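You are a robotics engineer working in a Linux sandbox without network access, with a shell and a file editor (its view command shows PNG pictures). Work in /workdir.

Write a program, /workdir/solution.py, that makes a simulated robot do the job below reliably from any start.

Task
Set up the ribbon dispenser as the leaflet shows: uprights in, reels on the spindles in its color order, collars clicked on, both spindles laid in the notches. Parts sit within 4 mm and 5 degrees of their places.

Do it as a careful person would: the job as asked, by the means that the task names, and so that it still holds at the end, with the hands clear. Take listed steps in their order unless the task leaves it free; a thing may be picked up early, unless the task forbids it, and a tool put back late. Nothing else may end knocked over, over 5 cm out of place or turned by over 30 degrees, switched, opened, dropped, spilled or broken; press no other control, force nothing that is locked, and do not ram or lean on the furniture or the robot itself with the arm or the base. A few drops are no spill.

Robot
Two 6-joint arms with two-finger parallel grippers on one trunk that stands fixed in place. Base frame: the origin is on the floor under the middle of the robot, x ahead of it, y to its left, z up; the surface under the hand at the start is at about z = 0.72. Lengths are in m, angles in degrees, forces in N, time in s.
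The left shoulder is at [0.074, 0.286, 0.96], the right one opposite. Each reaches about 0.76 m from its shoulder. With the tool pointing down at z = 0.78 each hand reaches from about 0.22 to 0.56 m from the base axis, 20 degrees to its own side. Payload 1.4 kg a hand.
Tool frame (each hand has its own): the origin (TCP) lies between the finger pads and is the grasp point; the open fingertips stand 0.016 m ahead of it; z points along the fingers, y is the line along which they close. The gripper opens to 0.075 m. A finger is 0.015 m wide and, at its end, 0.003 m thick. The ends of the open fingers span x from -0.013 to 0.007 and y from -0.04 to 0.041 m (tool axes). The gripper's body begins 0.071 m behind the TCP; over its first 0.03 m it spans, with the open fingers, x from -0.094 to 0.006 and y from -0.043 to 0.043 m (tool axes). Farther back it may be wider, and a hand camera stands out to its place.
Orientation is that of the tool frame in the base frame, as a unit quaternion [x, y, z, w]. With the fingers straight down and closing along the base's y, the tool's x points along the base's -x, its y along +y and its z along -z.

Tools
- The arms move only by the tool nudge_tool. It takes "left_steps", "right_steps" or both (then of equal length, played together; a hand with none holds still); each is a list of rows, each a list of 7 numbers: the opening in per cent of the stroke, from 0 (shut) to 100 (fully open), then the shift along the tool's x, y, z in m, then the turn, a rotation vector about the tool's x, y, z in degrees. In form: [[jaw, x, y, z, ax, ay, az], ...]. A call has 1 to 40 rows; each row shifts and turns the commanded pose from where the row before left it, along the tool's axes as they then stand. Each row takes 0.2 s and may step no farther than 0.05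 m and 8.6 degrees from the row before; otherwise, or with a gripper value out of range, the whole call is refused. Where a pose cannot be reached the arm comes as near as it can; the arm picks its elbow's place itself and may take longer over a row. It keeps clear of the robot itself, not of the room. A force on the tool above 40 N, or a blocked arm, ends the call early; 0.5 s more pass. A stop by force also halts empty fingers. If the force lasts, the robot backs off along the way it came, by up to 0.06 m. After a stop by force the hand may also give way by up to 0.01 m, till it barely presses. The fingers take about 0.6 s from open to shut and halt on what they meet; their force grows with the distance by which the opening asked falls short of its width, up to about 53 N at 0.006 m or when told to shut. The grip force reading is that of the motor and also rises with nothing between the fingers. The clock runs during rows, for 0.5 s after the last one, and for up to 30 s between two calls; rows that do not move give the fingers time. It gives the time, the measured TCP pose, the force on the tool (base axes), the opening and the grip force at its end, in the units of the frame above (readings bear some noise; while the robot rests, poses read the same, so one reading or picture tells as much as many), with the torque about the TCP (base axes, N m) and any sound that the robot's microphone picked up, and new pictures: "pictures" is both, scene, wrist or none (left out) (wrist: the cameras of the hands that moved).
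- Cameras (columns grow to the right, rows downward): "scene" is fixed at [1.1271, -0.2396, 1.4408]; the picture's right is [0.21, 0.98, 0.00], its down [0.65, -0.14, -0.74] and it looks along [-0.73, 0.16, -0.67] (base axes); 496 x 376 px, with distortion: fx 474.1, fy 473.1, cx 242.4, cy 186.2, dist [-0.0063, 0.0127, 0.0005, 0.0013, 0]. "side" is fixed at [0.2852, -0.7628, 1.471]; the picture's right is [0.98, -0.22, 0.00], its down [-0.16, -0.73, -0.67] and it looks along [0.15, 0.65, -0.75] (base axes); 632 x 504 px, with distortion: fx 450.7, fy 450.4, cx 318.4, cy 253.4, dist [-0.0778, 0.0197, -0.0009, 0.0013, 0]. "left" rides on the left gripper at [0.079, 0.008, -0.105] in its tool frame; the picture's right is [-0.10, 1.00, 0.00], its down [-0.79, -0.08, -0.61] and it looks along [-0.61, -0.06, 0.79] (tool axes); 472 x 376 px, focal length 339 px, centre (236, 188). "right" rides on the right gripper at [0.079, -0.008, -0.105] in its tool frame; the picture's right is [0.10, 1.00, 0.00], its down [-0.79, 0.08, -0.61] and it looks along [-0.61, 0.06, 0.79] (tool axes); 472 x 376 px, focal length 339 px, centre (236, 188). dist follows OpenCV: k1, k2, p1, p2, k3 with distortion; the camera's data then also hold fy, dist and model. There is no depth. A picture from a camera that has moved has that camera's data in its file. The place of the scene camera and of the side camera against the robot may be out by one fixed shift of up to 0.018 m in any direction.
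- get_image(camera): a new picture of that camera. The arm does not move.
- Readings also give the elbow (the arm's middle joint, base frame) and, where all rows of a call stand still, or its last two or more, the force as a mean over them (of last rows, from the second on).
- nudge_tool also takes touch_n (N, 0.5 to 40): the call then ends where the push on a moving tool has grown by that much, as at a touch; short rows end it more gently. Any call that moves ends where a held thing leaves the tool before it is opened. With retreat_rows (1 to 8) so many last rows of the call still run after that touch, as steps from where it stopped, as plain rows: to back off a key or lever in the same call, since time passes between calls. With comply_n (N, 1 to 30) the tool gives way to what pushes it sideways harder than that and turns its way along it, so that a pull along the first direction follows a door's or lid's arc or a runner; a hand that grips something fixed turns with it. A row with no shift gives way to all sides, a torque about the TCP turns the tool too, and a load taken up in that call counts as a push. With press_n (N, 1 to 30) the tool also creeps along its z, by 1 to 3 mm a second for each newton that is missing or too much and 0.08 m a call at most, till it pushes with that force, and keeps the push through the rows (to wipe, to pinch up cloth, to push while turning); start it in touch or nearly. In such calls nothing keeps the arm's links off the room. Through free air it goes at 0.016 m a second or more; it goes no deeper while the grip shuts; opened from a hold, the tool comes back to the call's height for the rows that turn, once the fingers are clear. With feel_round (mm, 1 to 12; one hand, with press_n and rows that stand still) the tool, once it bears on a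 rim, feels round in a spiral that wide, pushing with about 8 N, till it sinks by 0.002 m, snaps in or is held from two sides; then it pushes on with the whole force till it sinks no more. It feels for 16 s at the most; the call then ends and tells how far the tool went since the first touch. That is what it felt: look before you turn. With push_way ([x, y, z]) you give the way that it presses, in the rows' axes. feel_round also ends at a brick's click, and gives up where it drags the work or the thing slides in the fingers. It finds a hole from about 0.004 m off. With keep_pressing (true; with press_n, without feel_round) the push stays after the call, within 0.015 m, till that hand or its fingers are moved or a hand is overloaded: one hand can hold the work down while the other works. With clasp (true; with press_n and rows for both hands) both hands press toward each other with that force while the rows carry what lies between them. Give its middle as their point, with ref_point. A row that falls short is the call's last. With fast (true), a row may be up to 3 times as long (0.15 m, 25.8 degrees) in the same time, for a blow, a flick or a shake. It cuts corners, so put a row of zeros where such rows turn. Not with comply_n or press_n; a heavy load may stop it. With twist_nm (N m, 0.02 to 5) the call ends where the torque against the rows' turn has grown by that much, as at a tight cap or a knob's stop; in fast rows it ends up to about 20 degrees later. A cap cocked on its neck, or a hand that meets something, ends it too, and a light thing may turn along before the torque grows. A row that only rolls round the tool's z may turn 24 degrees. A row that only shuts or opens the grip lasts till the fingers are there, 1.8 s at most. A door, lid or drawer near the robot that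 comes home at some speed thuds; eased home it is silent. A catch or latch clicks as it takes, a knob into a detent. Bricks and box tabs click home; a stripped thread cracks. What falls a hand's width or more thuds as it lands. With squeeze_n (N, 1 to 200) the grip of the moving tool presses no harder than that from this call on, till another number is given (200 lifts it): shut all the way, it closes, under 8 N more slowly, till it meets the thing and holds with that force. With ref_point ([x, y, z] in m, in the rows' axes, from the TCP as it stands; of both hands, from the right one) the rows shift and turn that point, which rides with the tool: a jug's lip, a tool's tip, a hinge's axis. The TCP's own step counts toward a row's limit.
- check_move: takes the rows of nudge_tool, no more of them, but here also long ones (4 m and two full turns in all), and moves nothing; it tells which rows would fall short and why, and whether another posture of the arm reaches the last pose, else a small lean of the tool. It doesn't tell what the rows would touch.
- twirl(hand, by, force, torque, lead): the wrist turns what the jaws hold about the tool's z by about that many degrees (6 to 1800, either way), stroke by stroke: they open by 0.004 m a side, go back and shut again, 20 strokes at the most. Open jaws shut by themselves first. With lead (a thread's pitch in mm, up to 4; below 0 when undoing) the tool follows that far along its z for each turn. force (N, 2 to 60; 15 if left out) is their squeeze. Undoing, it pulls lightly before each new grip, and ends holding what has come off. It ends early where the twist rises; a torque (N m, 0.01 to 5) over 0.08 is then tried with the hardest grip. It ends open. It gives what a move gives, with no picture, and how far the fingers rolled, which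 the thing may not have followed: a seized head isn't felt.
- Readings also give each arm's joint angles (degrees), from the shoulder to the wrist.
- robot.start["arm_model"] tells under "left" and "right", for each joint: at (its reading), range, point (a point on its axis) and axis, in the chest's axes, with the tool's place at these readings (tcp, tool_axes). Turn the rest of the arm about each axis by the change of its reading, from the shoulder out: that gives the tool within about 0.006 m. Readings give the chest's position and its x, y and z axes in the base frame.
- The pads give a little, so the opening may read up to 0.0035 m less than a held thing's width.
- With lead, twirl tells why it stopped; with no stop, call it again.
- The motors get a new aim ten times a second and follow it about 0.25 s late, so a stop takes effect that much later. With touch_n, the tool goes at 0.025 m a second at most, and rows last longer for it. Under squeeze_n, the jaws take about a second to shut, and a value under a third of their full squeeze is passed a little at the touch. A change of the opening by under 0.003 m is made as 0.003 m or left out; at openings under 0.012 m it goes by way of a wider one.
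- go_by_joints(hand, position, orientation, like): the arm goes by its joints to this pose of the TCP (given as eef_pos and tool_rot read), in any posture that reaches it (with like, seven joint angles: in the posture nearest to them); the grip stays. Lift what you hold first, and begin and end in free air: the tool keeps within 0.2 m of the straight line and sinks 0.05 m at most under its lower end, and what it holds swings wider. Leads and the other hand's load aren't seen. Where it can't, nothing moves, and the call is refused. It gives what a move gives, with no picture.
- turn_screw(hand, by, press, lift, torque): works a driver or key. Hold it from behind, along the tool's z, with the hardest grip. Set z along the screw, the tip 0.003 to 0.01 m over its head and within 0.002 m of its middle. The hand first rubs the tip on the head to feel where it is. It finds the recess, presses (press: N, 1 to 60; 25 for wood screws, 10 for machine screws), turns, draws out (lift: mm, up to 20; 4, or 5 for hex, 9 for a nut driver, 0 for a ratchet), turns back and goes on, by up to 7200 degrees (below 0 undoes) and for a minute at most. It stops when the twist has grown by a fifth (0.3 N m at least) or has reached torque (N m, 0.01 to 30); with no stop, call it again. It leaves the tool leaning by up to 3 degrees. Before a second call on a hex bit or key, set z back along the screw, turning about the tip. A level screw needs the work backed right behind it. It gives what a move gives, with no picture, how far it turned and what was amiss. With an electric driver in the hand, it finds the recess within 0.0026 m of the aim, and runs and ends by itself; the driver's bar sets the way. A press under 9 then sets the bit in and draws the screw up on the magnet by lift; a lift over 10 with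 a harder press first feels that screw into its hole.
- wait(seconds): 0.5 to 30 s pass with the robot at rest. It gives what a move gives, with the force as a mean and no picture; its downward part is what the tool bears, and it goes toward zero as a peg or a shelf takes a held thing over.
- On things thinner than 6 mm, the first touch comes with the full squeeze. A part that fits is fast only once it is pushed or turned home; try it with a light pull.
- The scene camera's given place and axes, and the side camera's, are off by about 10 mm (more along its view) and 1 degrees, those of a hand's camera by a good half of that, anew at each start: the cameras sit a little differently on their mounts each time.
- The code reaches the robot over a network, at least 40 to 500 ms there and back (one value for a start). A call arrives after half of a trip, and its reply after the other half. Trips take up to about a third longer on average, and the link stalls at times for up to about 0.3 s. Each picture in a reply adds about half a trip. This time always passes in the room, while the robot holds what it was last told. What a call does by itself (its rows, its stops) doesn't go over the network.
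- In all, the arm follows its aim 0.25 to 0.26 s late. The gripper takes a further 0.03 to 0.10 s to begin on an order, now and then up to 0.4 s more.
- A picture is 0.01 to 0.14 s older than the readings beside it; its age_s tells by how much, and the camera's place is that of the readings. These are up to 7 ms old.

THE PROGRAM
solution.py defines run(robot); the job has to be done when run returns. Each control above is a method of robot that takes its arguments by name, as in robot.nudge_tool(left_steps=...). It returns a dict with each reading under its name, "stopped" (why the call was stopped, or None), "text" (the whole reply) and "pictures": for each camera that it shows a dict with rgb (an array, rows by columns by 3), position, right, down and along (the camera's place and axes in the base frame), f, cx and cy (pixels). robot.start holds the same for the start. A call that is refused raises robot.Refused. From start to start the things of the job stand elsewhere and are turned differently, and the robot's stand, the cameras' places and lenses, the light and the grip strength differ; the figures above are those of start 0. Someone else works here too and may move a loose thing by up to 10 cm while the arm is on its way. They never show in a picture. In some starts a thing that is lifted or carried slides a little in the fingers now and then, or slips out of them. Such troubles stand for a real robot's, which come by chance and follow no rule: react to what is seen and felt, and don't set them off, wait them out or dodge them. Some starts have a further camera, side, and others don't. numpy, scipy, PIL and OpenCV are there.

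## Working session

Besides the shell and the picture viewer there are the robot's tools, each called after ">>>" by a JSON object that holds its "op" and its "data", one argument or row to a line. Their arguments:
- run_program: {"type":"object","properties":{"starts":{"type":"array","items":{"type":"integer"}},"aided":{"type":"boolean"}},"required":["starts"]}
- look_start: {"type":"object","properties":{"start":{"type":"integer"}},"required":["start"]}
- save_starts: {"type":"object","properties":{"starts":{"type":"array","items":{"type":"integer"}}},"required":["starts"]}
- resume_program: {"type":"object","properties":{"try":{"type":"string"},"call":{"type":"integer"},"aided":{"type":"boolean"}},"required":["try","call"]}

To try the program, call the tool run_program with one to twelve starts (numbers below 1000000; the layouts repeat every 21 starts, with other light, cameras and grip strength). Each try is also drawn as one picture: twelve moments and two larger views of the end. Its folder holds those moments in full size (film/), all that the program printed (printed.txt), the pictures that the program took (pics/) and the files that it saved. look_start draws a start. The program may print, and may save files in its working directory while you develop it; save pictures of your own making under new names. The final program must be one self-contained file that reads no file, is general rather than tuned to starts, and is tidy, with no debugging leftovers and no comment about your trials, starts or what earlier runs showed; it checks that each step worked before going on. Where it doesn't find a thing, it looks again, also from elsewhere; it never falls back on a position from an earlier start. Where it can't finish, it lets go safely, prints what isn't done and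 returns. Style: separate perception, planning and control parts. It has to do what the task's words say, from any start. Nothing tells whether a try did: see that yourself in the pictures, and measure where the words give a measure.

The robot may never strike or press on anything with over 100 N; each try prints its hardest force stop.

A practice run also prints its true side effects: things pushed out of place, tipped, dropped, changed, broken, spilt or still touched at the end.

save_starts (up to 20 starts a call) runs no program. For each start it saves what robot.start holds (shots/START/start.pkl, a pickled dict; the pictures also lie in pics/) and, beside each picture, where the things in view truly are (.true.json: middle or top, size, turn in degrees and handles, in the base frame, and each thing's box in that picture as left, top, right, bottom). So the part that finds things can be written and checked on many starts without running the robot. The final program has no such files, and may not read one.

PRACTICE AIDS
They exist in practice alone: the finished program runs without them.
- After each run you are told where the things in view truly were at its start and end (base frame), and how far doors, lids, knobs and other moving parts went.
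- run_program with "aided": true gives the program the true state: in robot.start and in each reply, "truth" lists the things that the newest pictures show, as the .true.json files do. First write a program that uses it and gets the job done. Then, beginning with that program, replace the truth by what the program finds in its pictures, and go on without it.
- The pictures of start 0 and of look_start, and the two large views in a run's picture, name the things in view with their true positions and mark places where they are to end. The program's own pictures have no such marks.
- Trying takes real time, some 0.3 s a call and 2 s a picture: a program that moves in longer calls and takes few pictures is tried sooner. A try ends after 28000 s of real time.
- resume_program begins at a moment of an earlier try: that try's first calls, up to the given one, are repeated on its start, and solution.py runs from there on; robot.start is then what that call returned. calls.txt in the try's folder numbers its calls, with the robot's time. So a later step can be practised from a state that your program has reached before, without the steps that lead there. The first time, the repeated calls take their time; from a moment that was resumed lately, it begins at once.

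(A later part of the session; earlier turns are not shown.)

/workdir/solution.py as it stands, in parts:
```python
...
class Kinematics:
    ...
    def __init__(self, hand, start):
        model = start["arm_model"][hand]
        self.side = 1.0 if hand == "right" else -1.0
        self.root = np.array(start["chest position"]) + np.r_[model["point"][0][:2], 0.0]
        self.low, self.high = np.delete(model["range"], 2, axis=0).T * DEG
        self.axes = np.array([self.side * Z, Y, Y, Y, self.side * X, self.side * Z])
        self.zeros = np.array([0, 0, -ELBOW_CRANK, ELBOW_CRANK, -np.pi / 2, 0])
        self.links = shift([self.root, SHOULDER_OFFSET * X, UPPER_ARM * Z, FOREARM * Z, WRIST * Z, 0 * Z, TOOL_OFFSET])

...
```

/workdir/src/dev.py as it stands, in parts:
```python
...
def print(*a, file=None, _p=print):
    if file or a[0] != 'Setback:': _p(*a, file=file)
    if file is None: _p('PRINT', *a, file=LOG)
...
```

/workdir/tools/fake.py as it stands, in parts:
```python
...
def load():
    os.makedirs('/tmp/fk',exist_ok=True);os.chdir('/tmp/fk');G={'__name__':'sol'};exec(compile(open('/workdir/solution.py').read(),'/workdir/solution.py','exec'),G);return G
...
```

```bash
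cd /workdir && python3 - <<'E'
import glob,json,cv2,numpy as np
bases={189:(0.5,-0.07),190:(0.597,-0.017),191:(0.461,0.088),192:(0.5,0.03),193:(0.45,-0.07),194:(0.544,0.082),195:(0.552,0.09),196:(0.597,-0.028),197:(0.45,0.08),198:(0.556,-0.007),199:(0.5,-0.07),200:(0.479,-0.016)}
tiles=[]
for s,b in bases.items():
    d=f'runs/025_start{s}'
    im=cv2.imread(sorted(glob.glob(d+'/film/11_*'))[0])
    js=sorted(glob.glob(d+'/pics/*scene*.json'))
    js=[j for j in js if 'true' not in j]
    c=json.load(open(js[0]))
    if s==189: print(im.shape,c)
    p=np.array([*b,0.775])-c['position']
    z=p@c['along']; f=c.get('f',c.get('fx'))
    pic=cv2.imread(js[0].replace('.json','.png'))
    k=im.shape[1]/pic.shape[1]
    u=(c['cx']+f*(p@c['right'])/z)*k; v=(c['cy']+f*(p@c['down'])/z)*k
    r=0.135*f/z*k
    M=np.array([[160/r,0,160-u*160/r],[0,160/r,140-v*160/r]])
    t=cv2.warpAffine(im,M,(320,280),flags=cv2.INTER_CUBIC)
    cv2.putText(t,str(s),(4,18),0,0.6,(255,255,255),2)
    tiles.append(t)
cv2.imwrite('/tmp/ends.png',np.vstack([np.hstack(tiles[i:i+4]) for i in (0,4,8)]))
E
for s in runs/025_start*; do cmp $s/solution.py solution.py; done
```

```text
(400, 640, 3) {'position': [1.0478, -0.3292, 1.5018], 'right': [0.3445, 0.9388, 0.0], 'down': [0.6796, -0.2494, -0.6898], 'along': [-0.6476, 0.2377, -0.724], 'f': 452.0, 'cx': 242.4, 'cy': 186.2, 'fy': 451.1, 'dist': [-0.0063, 0.0127, 0.0005, 0.0013, 0], 'model': 'radial', 'age_s': 0.071}
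```

View /tmp/ends.png

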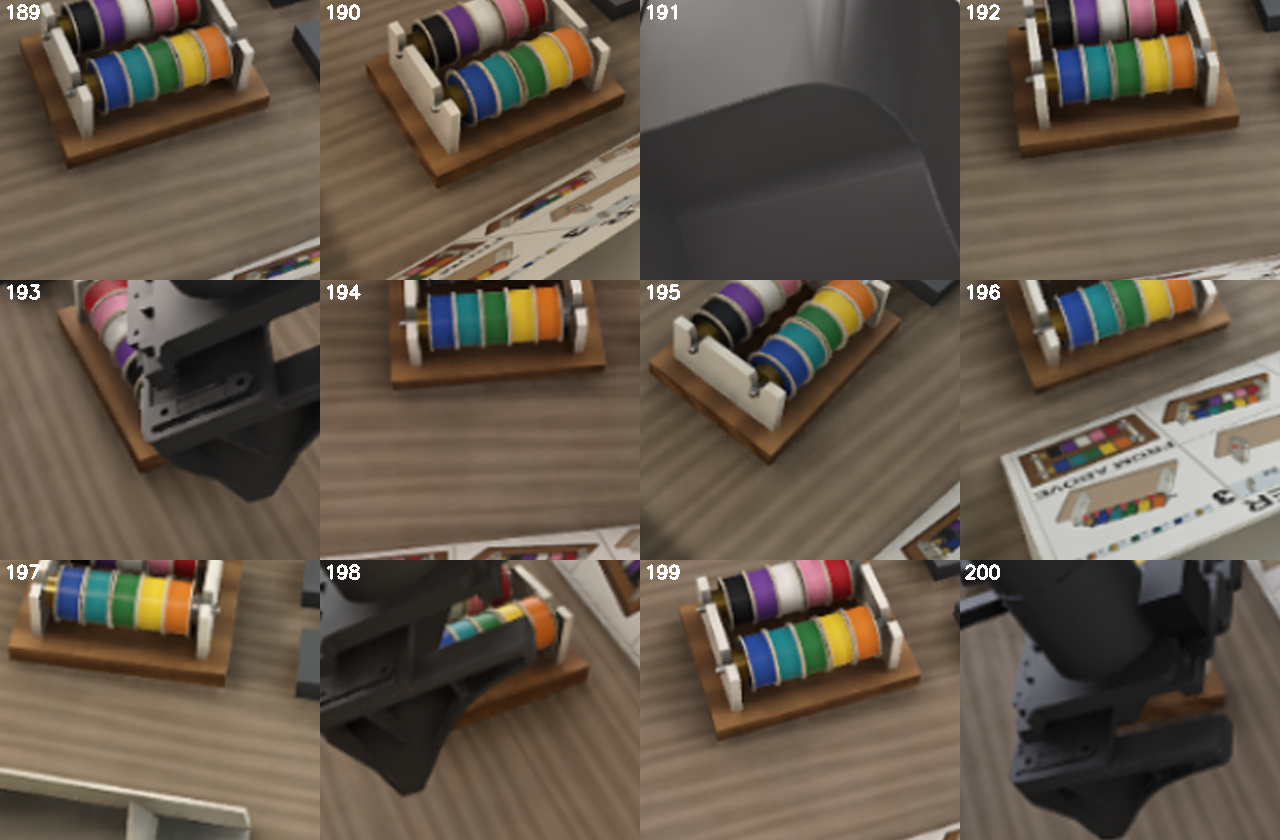

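```bash
cd /workdir && python3 - <<'E'
import glob,json,cv2,numpy as np,os,re
tiles=[]
for s in range(189,201):
    d=f'runs/025_start{s}'
    ps=[p for p in glob.glob(d+'/pics/*.png') if 'left' in p or 'right' in p]
    ps.sort(key=lambda p:int(re.match(r'\d+',os.path.basename(p)).group()))
    print(s,len(ps),os.path.basename(ps[-1]))
    t=cv2.resize(cv2.imread(ps[-1]),(400,319),interpolation=cv2.INTER_AREA)
    cv2.putText(t,str(s),(4,18),0,0.6,(255,255,255),2)
    tiles.append(t)
cv2.imwrite('/tmp/ends2.png',np.vstack([np.hstack(tiles[i:i+4]) for i in (0,4,8)]))
t=[cv2.imread(sorted(glob.glob(f'runs/025_start{s}/film/11_*'))[0]) for s in (191,193,198,200)]
cv2.imwrite('/tmp/ends3.png',np.vstack([np.hstack(t[:2]),np.hstack(t[2:])]))
E
```

```text
189 196 627_right.png
190 177 578_right.png
191 221 730_left.png
192 186 597_left.png
193 159 493_right.png
194 186 601_left.png
195 202 627_left.png
196 194 610_right.png
197 190 599_left.png
198 195 599_left.png
199 195 615_right.png
200 157 520_right.png
```

View /tmp/ends2.png

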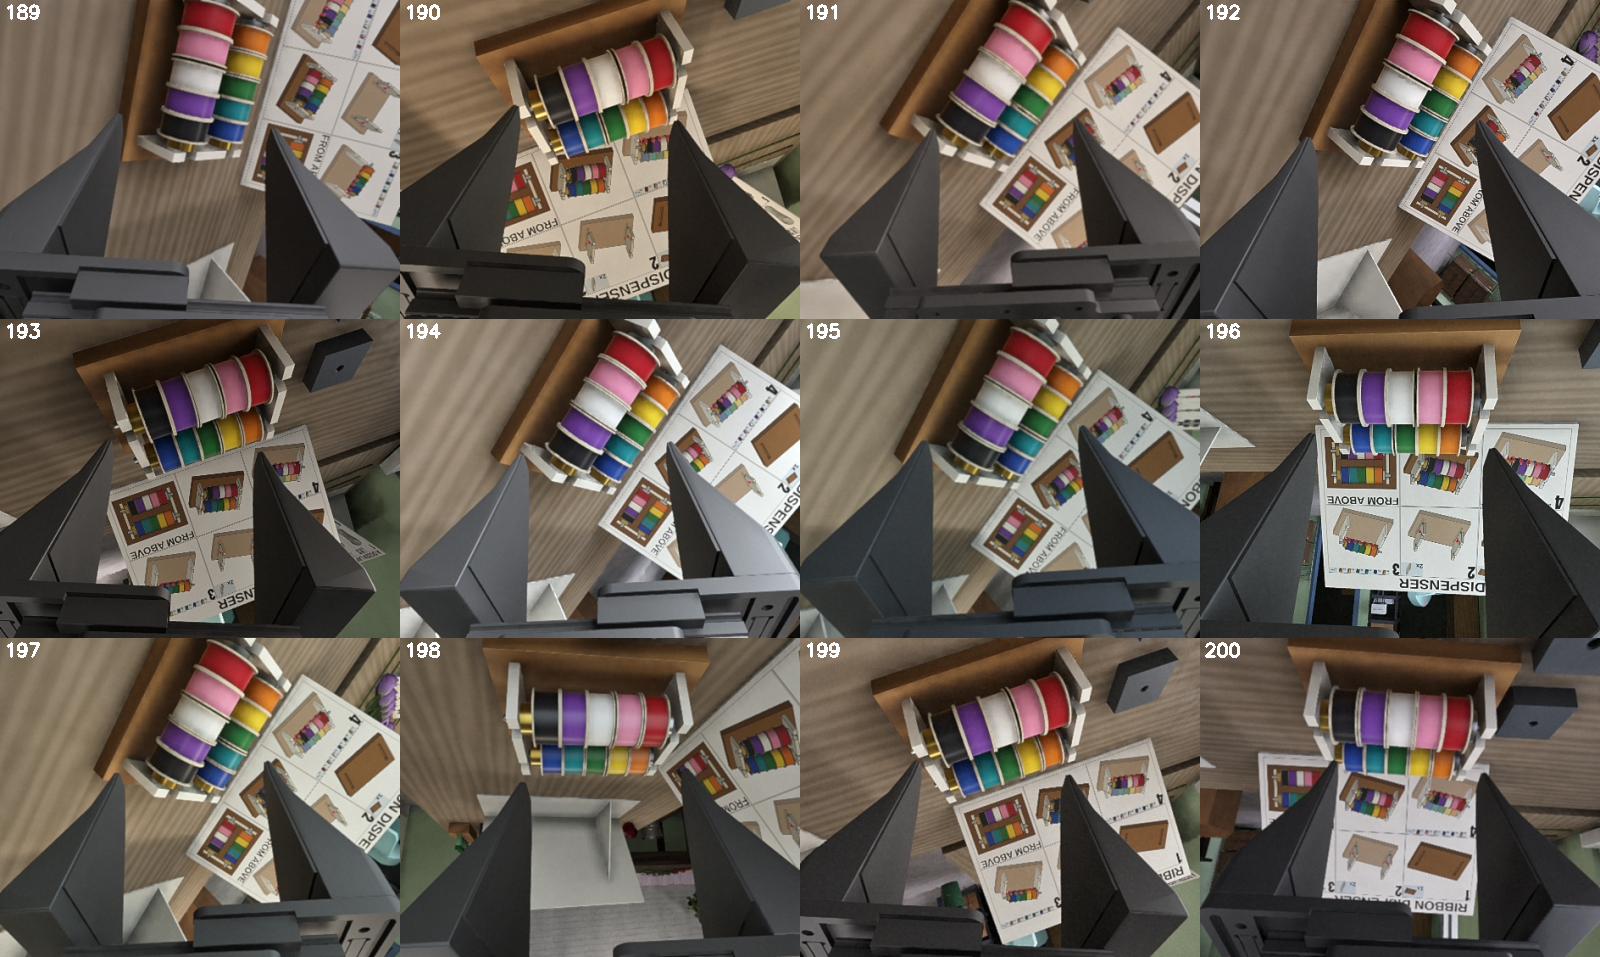

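View /tmp/ends3.png

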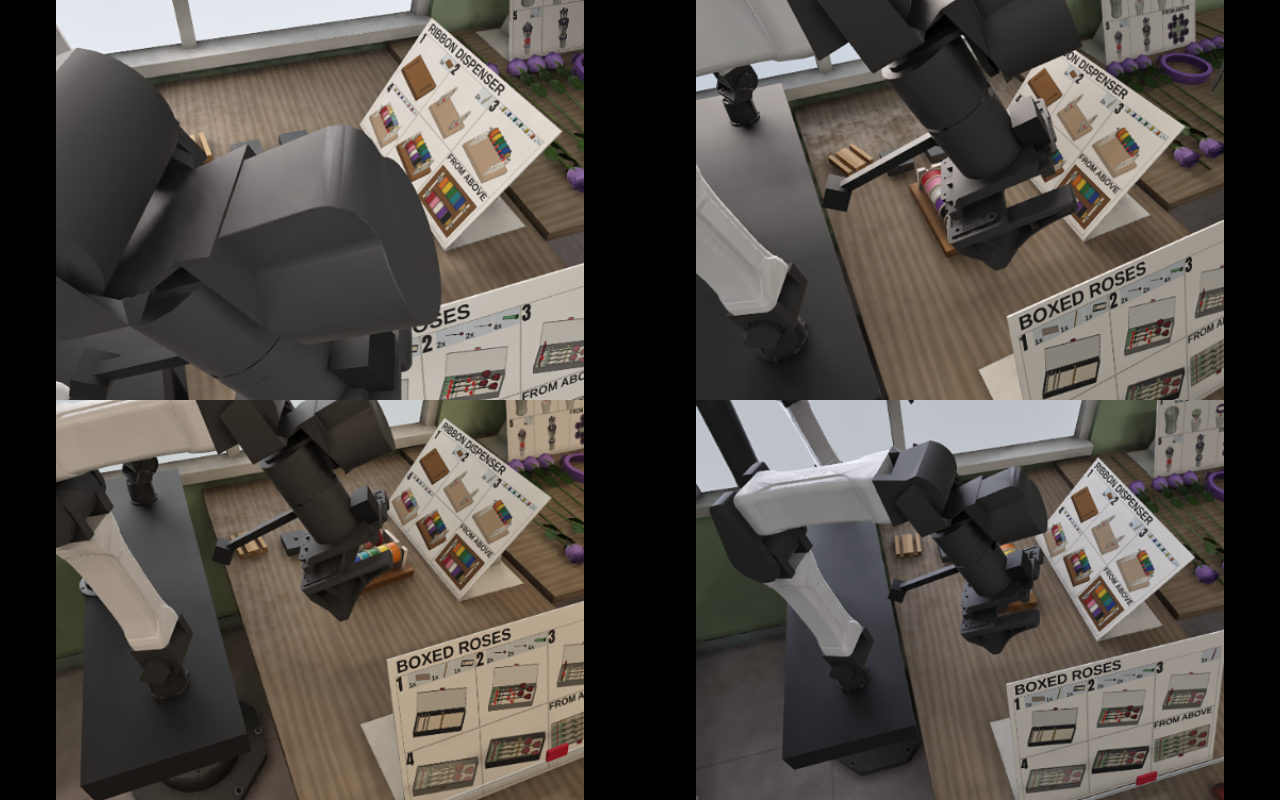

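```bash
cd /workdir && grep -n "was stopped" -B14 -A6 solution.py; grep -n "def check_grip" -A10 solution.py; for s in 189 198; do cat runs/025_start$s/printed.txt; awk 'NF>4' runs/025_start$s/calls.txt | head -5; done; grep -h -o "stopped[^,]*,\?[^,]*" runs/02[1-4]_start*/log*.txt 2>/dev/null | sed 's/[0-9.]\+/N/g' | sort | uniq -c | sort -rn | head; ls runs/024_start178 2>/dev/null
```

```text
2052-    def send(self, poses, look=False, **options):
2053-        """Command one pose a row, as the motors would read it; returns the hand camera's view if it is to look."""
2054-        rows = []
2055-        for pose in poses + poses[-1:] * look:
2056-            step, self.command = twist_between(self.command, pose), pose
2057-            rows.append([100 * self.opening / STROKE] + (step / spread(1 / MM, 1)).tolist())
2058-        for first in range(0, len(rows), 40):
2059-            pictures = "wrist" if look and first + 40 >= len(rows) else "none"
2060-            reply = self.robot.nudge_tool(**{self.arm.hand + "_steps": rows[first:first + 40]}, pictures=pictures, **options)
2061-            views = self.world.read(reply)
2062-            self.snaps += any(line.startswith("heard") and ("snap" in line or "click" in line)
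2063-                              for line in reply["text"].splitlines())
2064-            if reply["stopped"] or "out of reach" in reply["text"]:
2065-                self.command, self.trim = self.arm.stance.tool, np.eye(4)
2066:                self.give_up("was stopped" if reply["stopped"] else "cannot reach a pose")
2067-            self.check_grip()
2068-        return views[0] if look else None
2069-
2070-    def give_up(self, reason):
2071-        self.arm.mishaps.append(self.arm.stance.posture + self.arm.zero_errors())
2072-        raise Failure(f"the {self.arm.hand} hand {reason}")
2080:    def check_grip(self):
2081-        if self.wedged():
2082-            raise Failure(f"something is caught between the open fingers of the {self.arm.hand} hand")
2083-        for thing in self.world.on(self.arm):
2084-            if not self.grips(thing):
2085-                raise Failure(f"the {thing.name} is not between the fingers")
2086-
2087-    def follow(self, path, step, look):
2088-        """Go along a dense path of poses, gently off and on, by at most `step` a row."""
2089-        turned = np.arccos(np.clip((np.sum(path[1:, :3, :3] * path[:-1, :3, :3], axis=(1, 2)) - 1) / 2, -1, 1))
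2090-        effort = np.maximum(norm(np.diff(path[:, :3, 3], axis=0)), turned * 0.27) / step
Setback: the left hand was stopped
Setback: the white reel is not where it was
The dispenser is set up.
Setback: the blue reel is not where it was
Setback: the spindle has slid in the fingers
Setback: the left hand was stopped
The dispenser is set up.
calls.pkl
calls.txt
dev.txt
film
film.png
fits.pkl
pics
printed.txt
solution.py
```

```bash
cd /workdir && python3 - <<'E'
import glob,cv2,numpy as np,os,re
for s in (189,198):
    ps=glob.glob(f'runs/025_start{s}/pics/*left.png')
    n=lambda p:int(re.match(r'\d+',os.path.basename(p)).group())
    ps.sort(key=n)
    print(s,len(ps))
    tiles=[]
    for p in ps:
        t=cv2.resize(cv2.imread(p),(118,94),interpolation=cv2.INTER_AREA)
        cv2.putText(t,str(n(p)),(2,90),0,0.4,(255,255,255),1)
        tiles.append(t)
    while len(tiles)%13: tiles.append(tiles[0]*0)
    cv2.imwrite(f'/tmp/l{s}.png',np.vstack([np.hstack(tiles[i:i+13]) for i in range(0,len(tiles),13)]))
E
```

```text
189 105
198 112
```

View /tmp/l189.png

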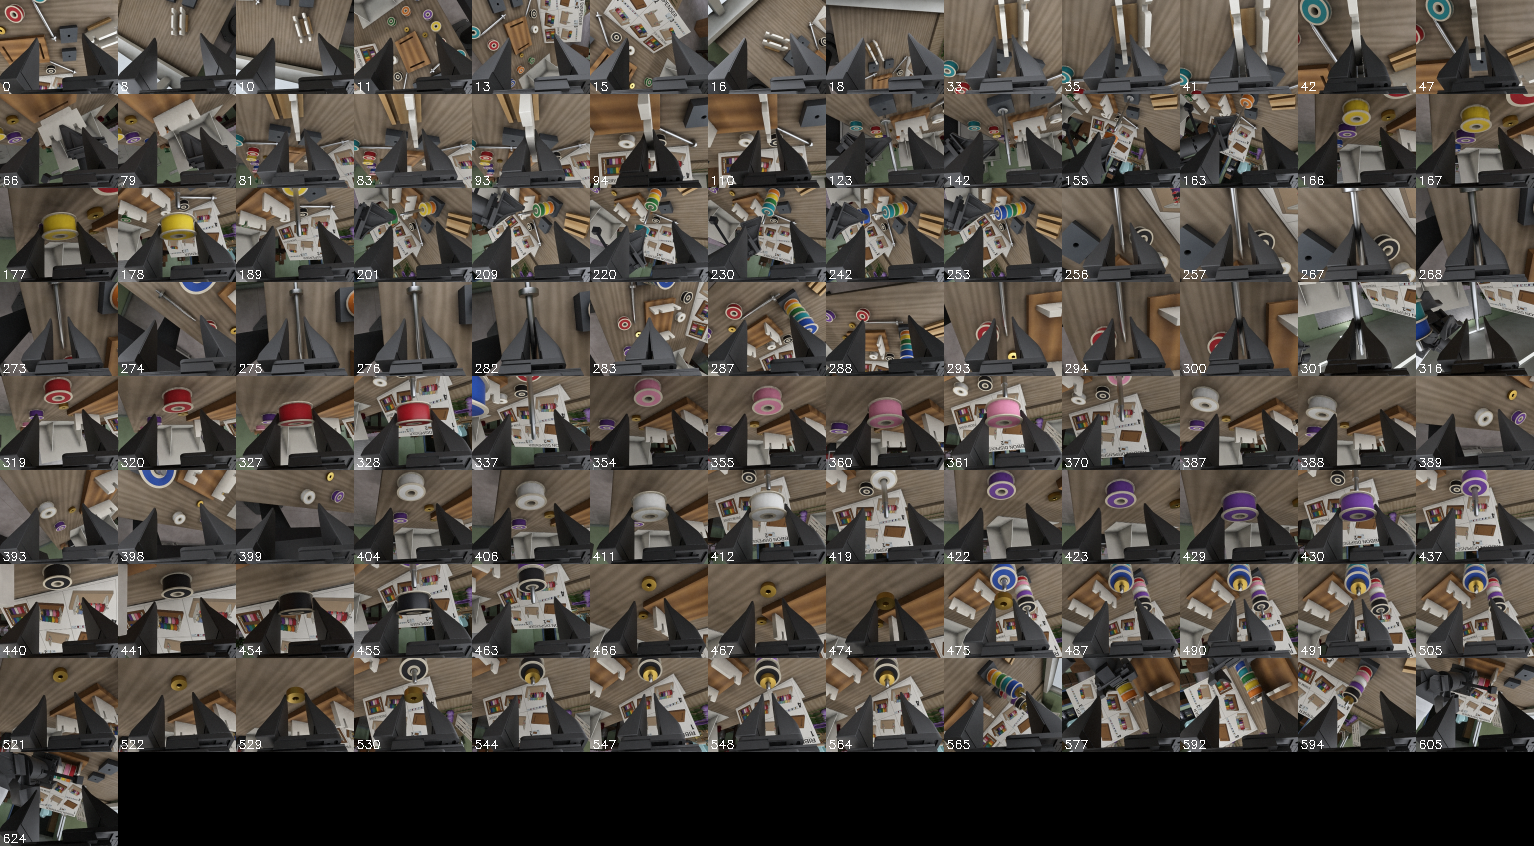

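View /tmp/l198.png

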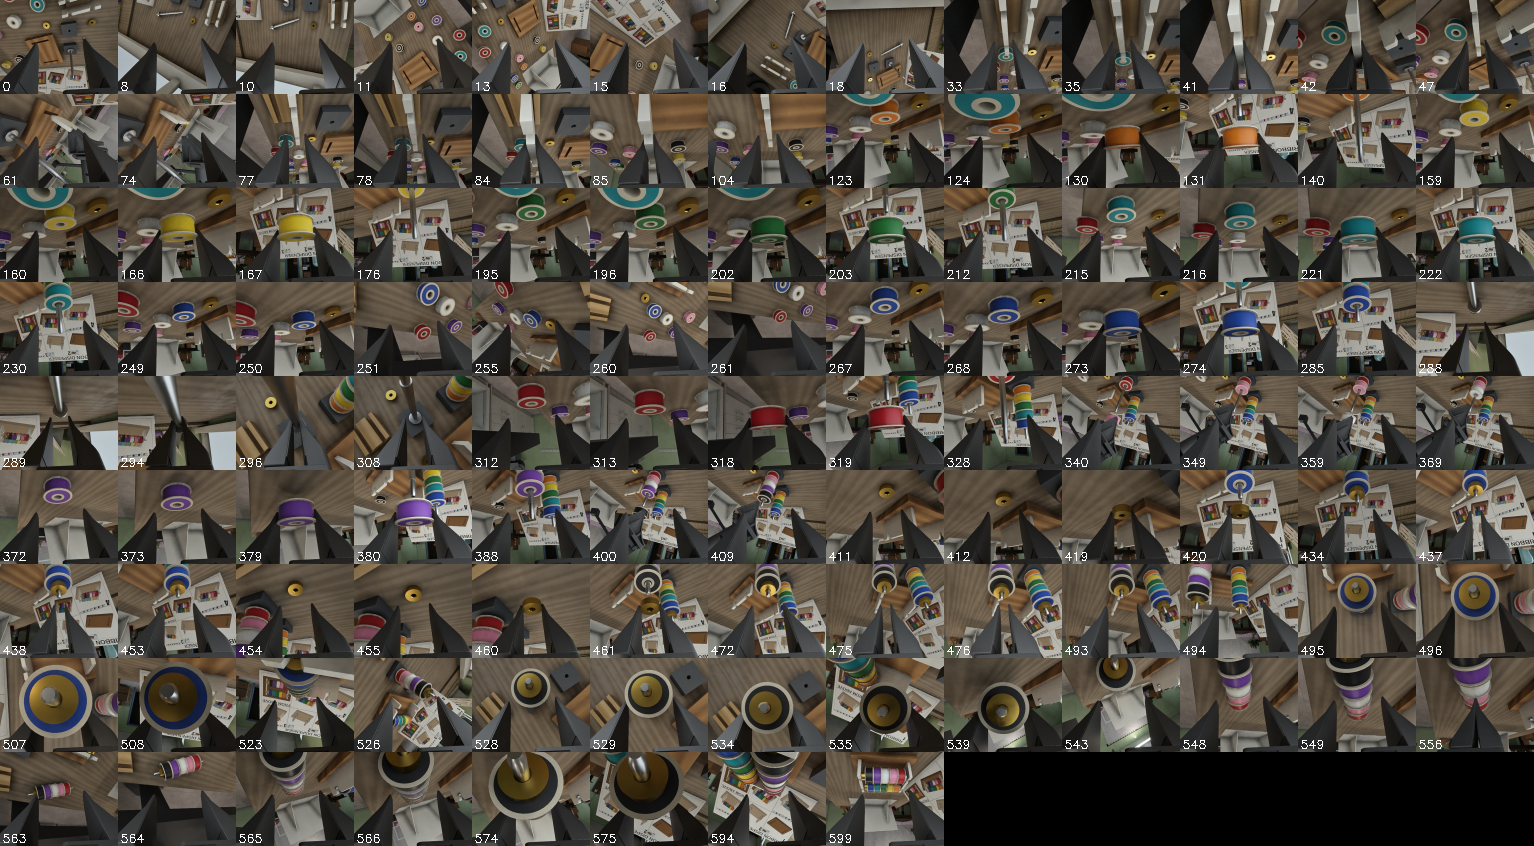

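```bash
cd /workdir && for s in runs/025_start*; do cmp -s $s/solution.py solution.py && echo -n "same " || echo -n "DIFFERENT "; done; echo; python3 -m py_compile solution.py && wc -l solution.py; grep -nE "open\(|pickle|truth|imread|imwrite|np\.load|np\.save" solution.py; grep -n "print(" solution.py
```

```text
same same same same same same same same same same same same 
2547 solution.py
2470:                print("Setback:", failure)
2484:                print("Setback:", failure)
2540:        print(f"Stopped, because {failure}. Not done: {'; '.join(left_to_do)}.")
2545:            print(f"Could not withdraw, because {failure}.")
2547:        print("The dispenser is set up.")
```

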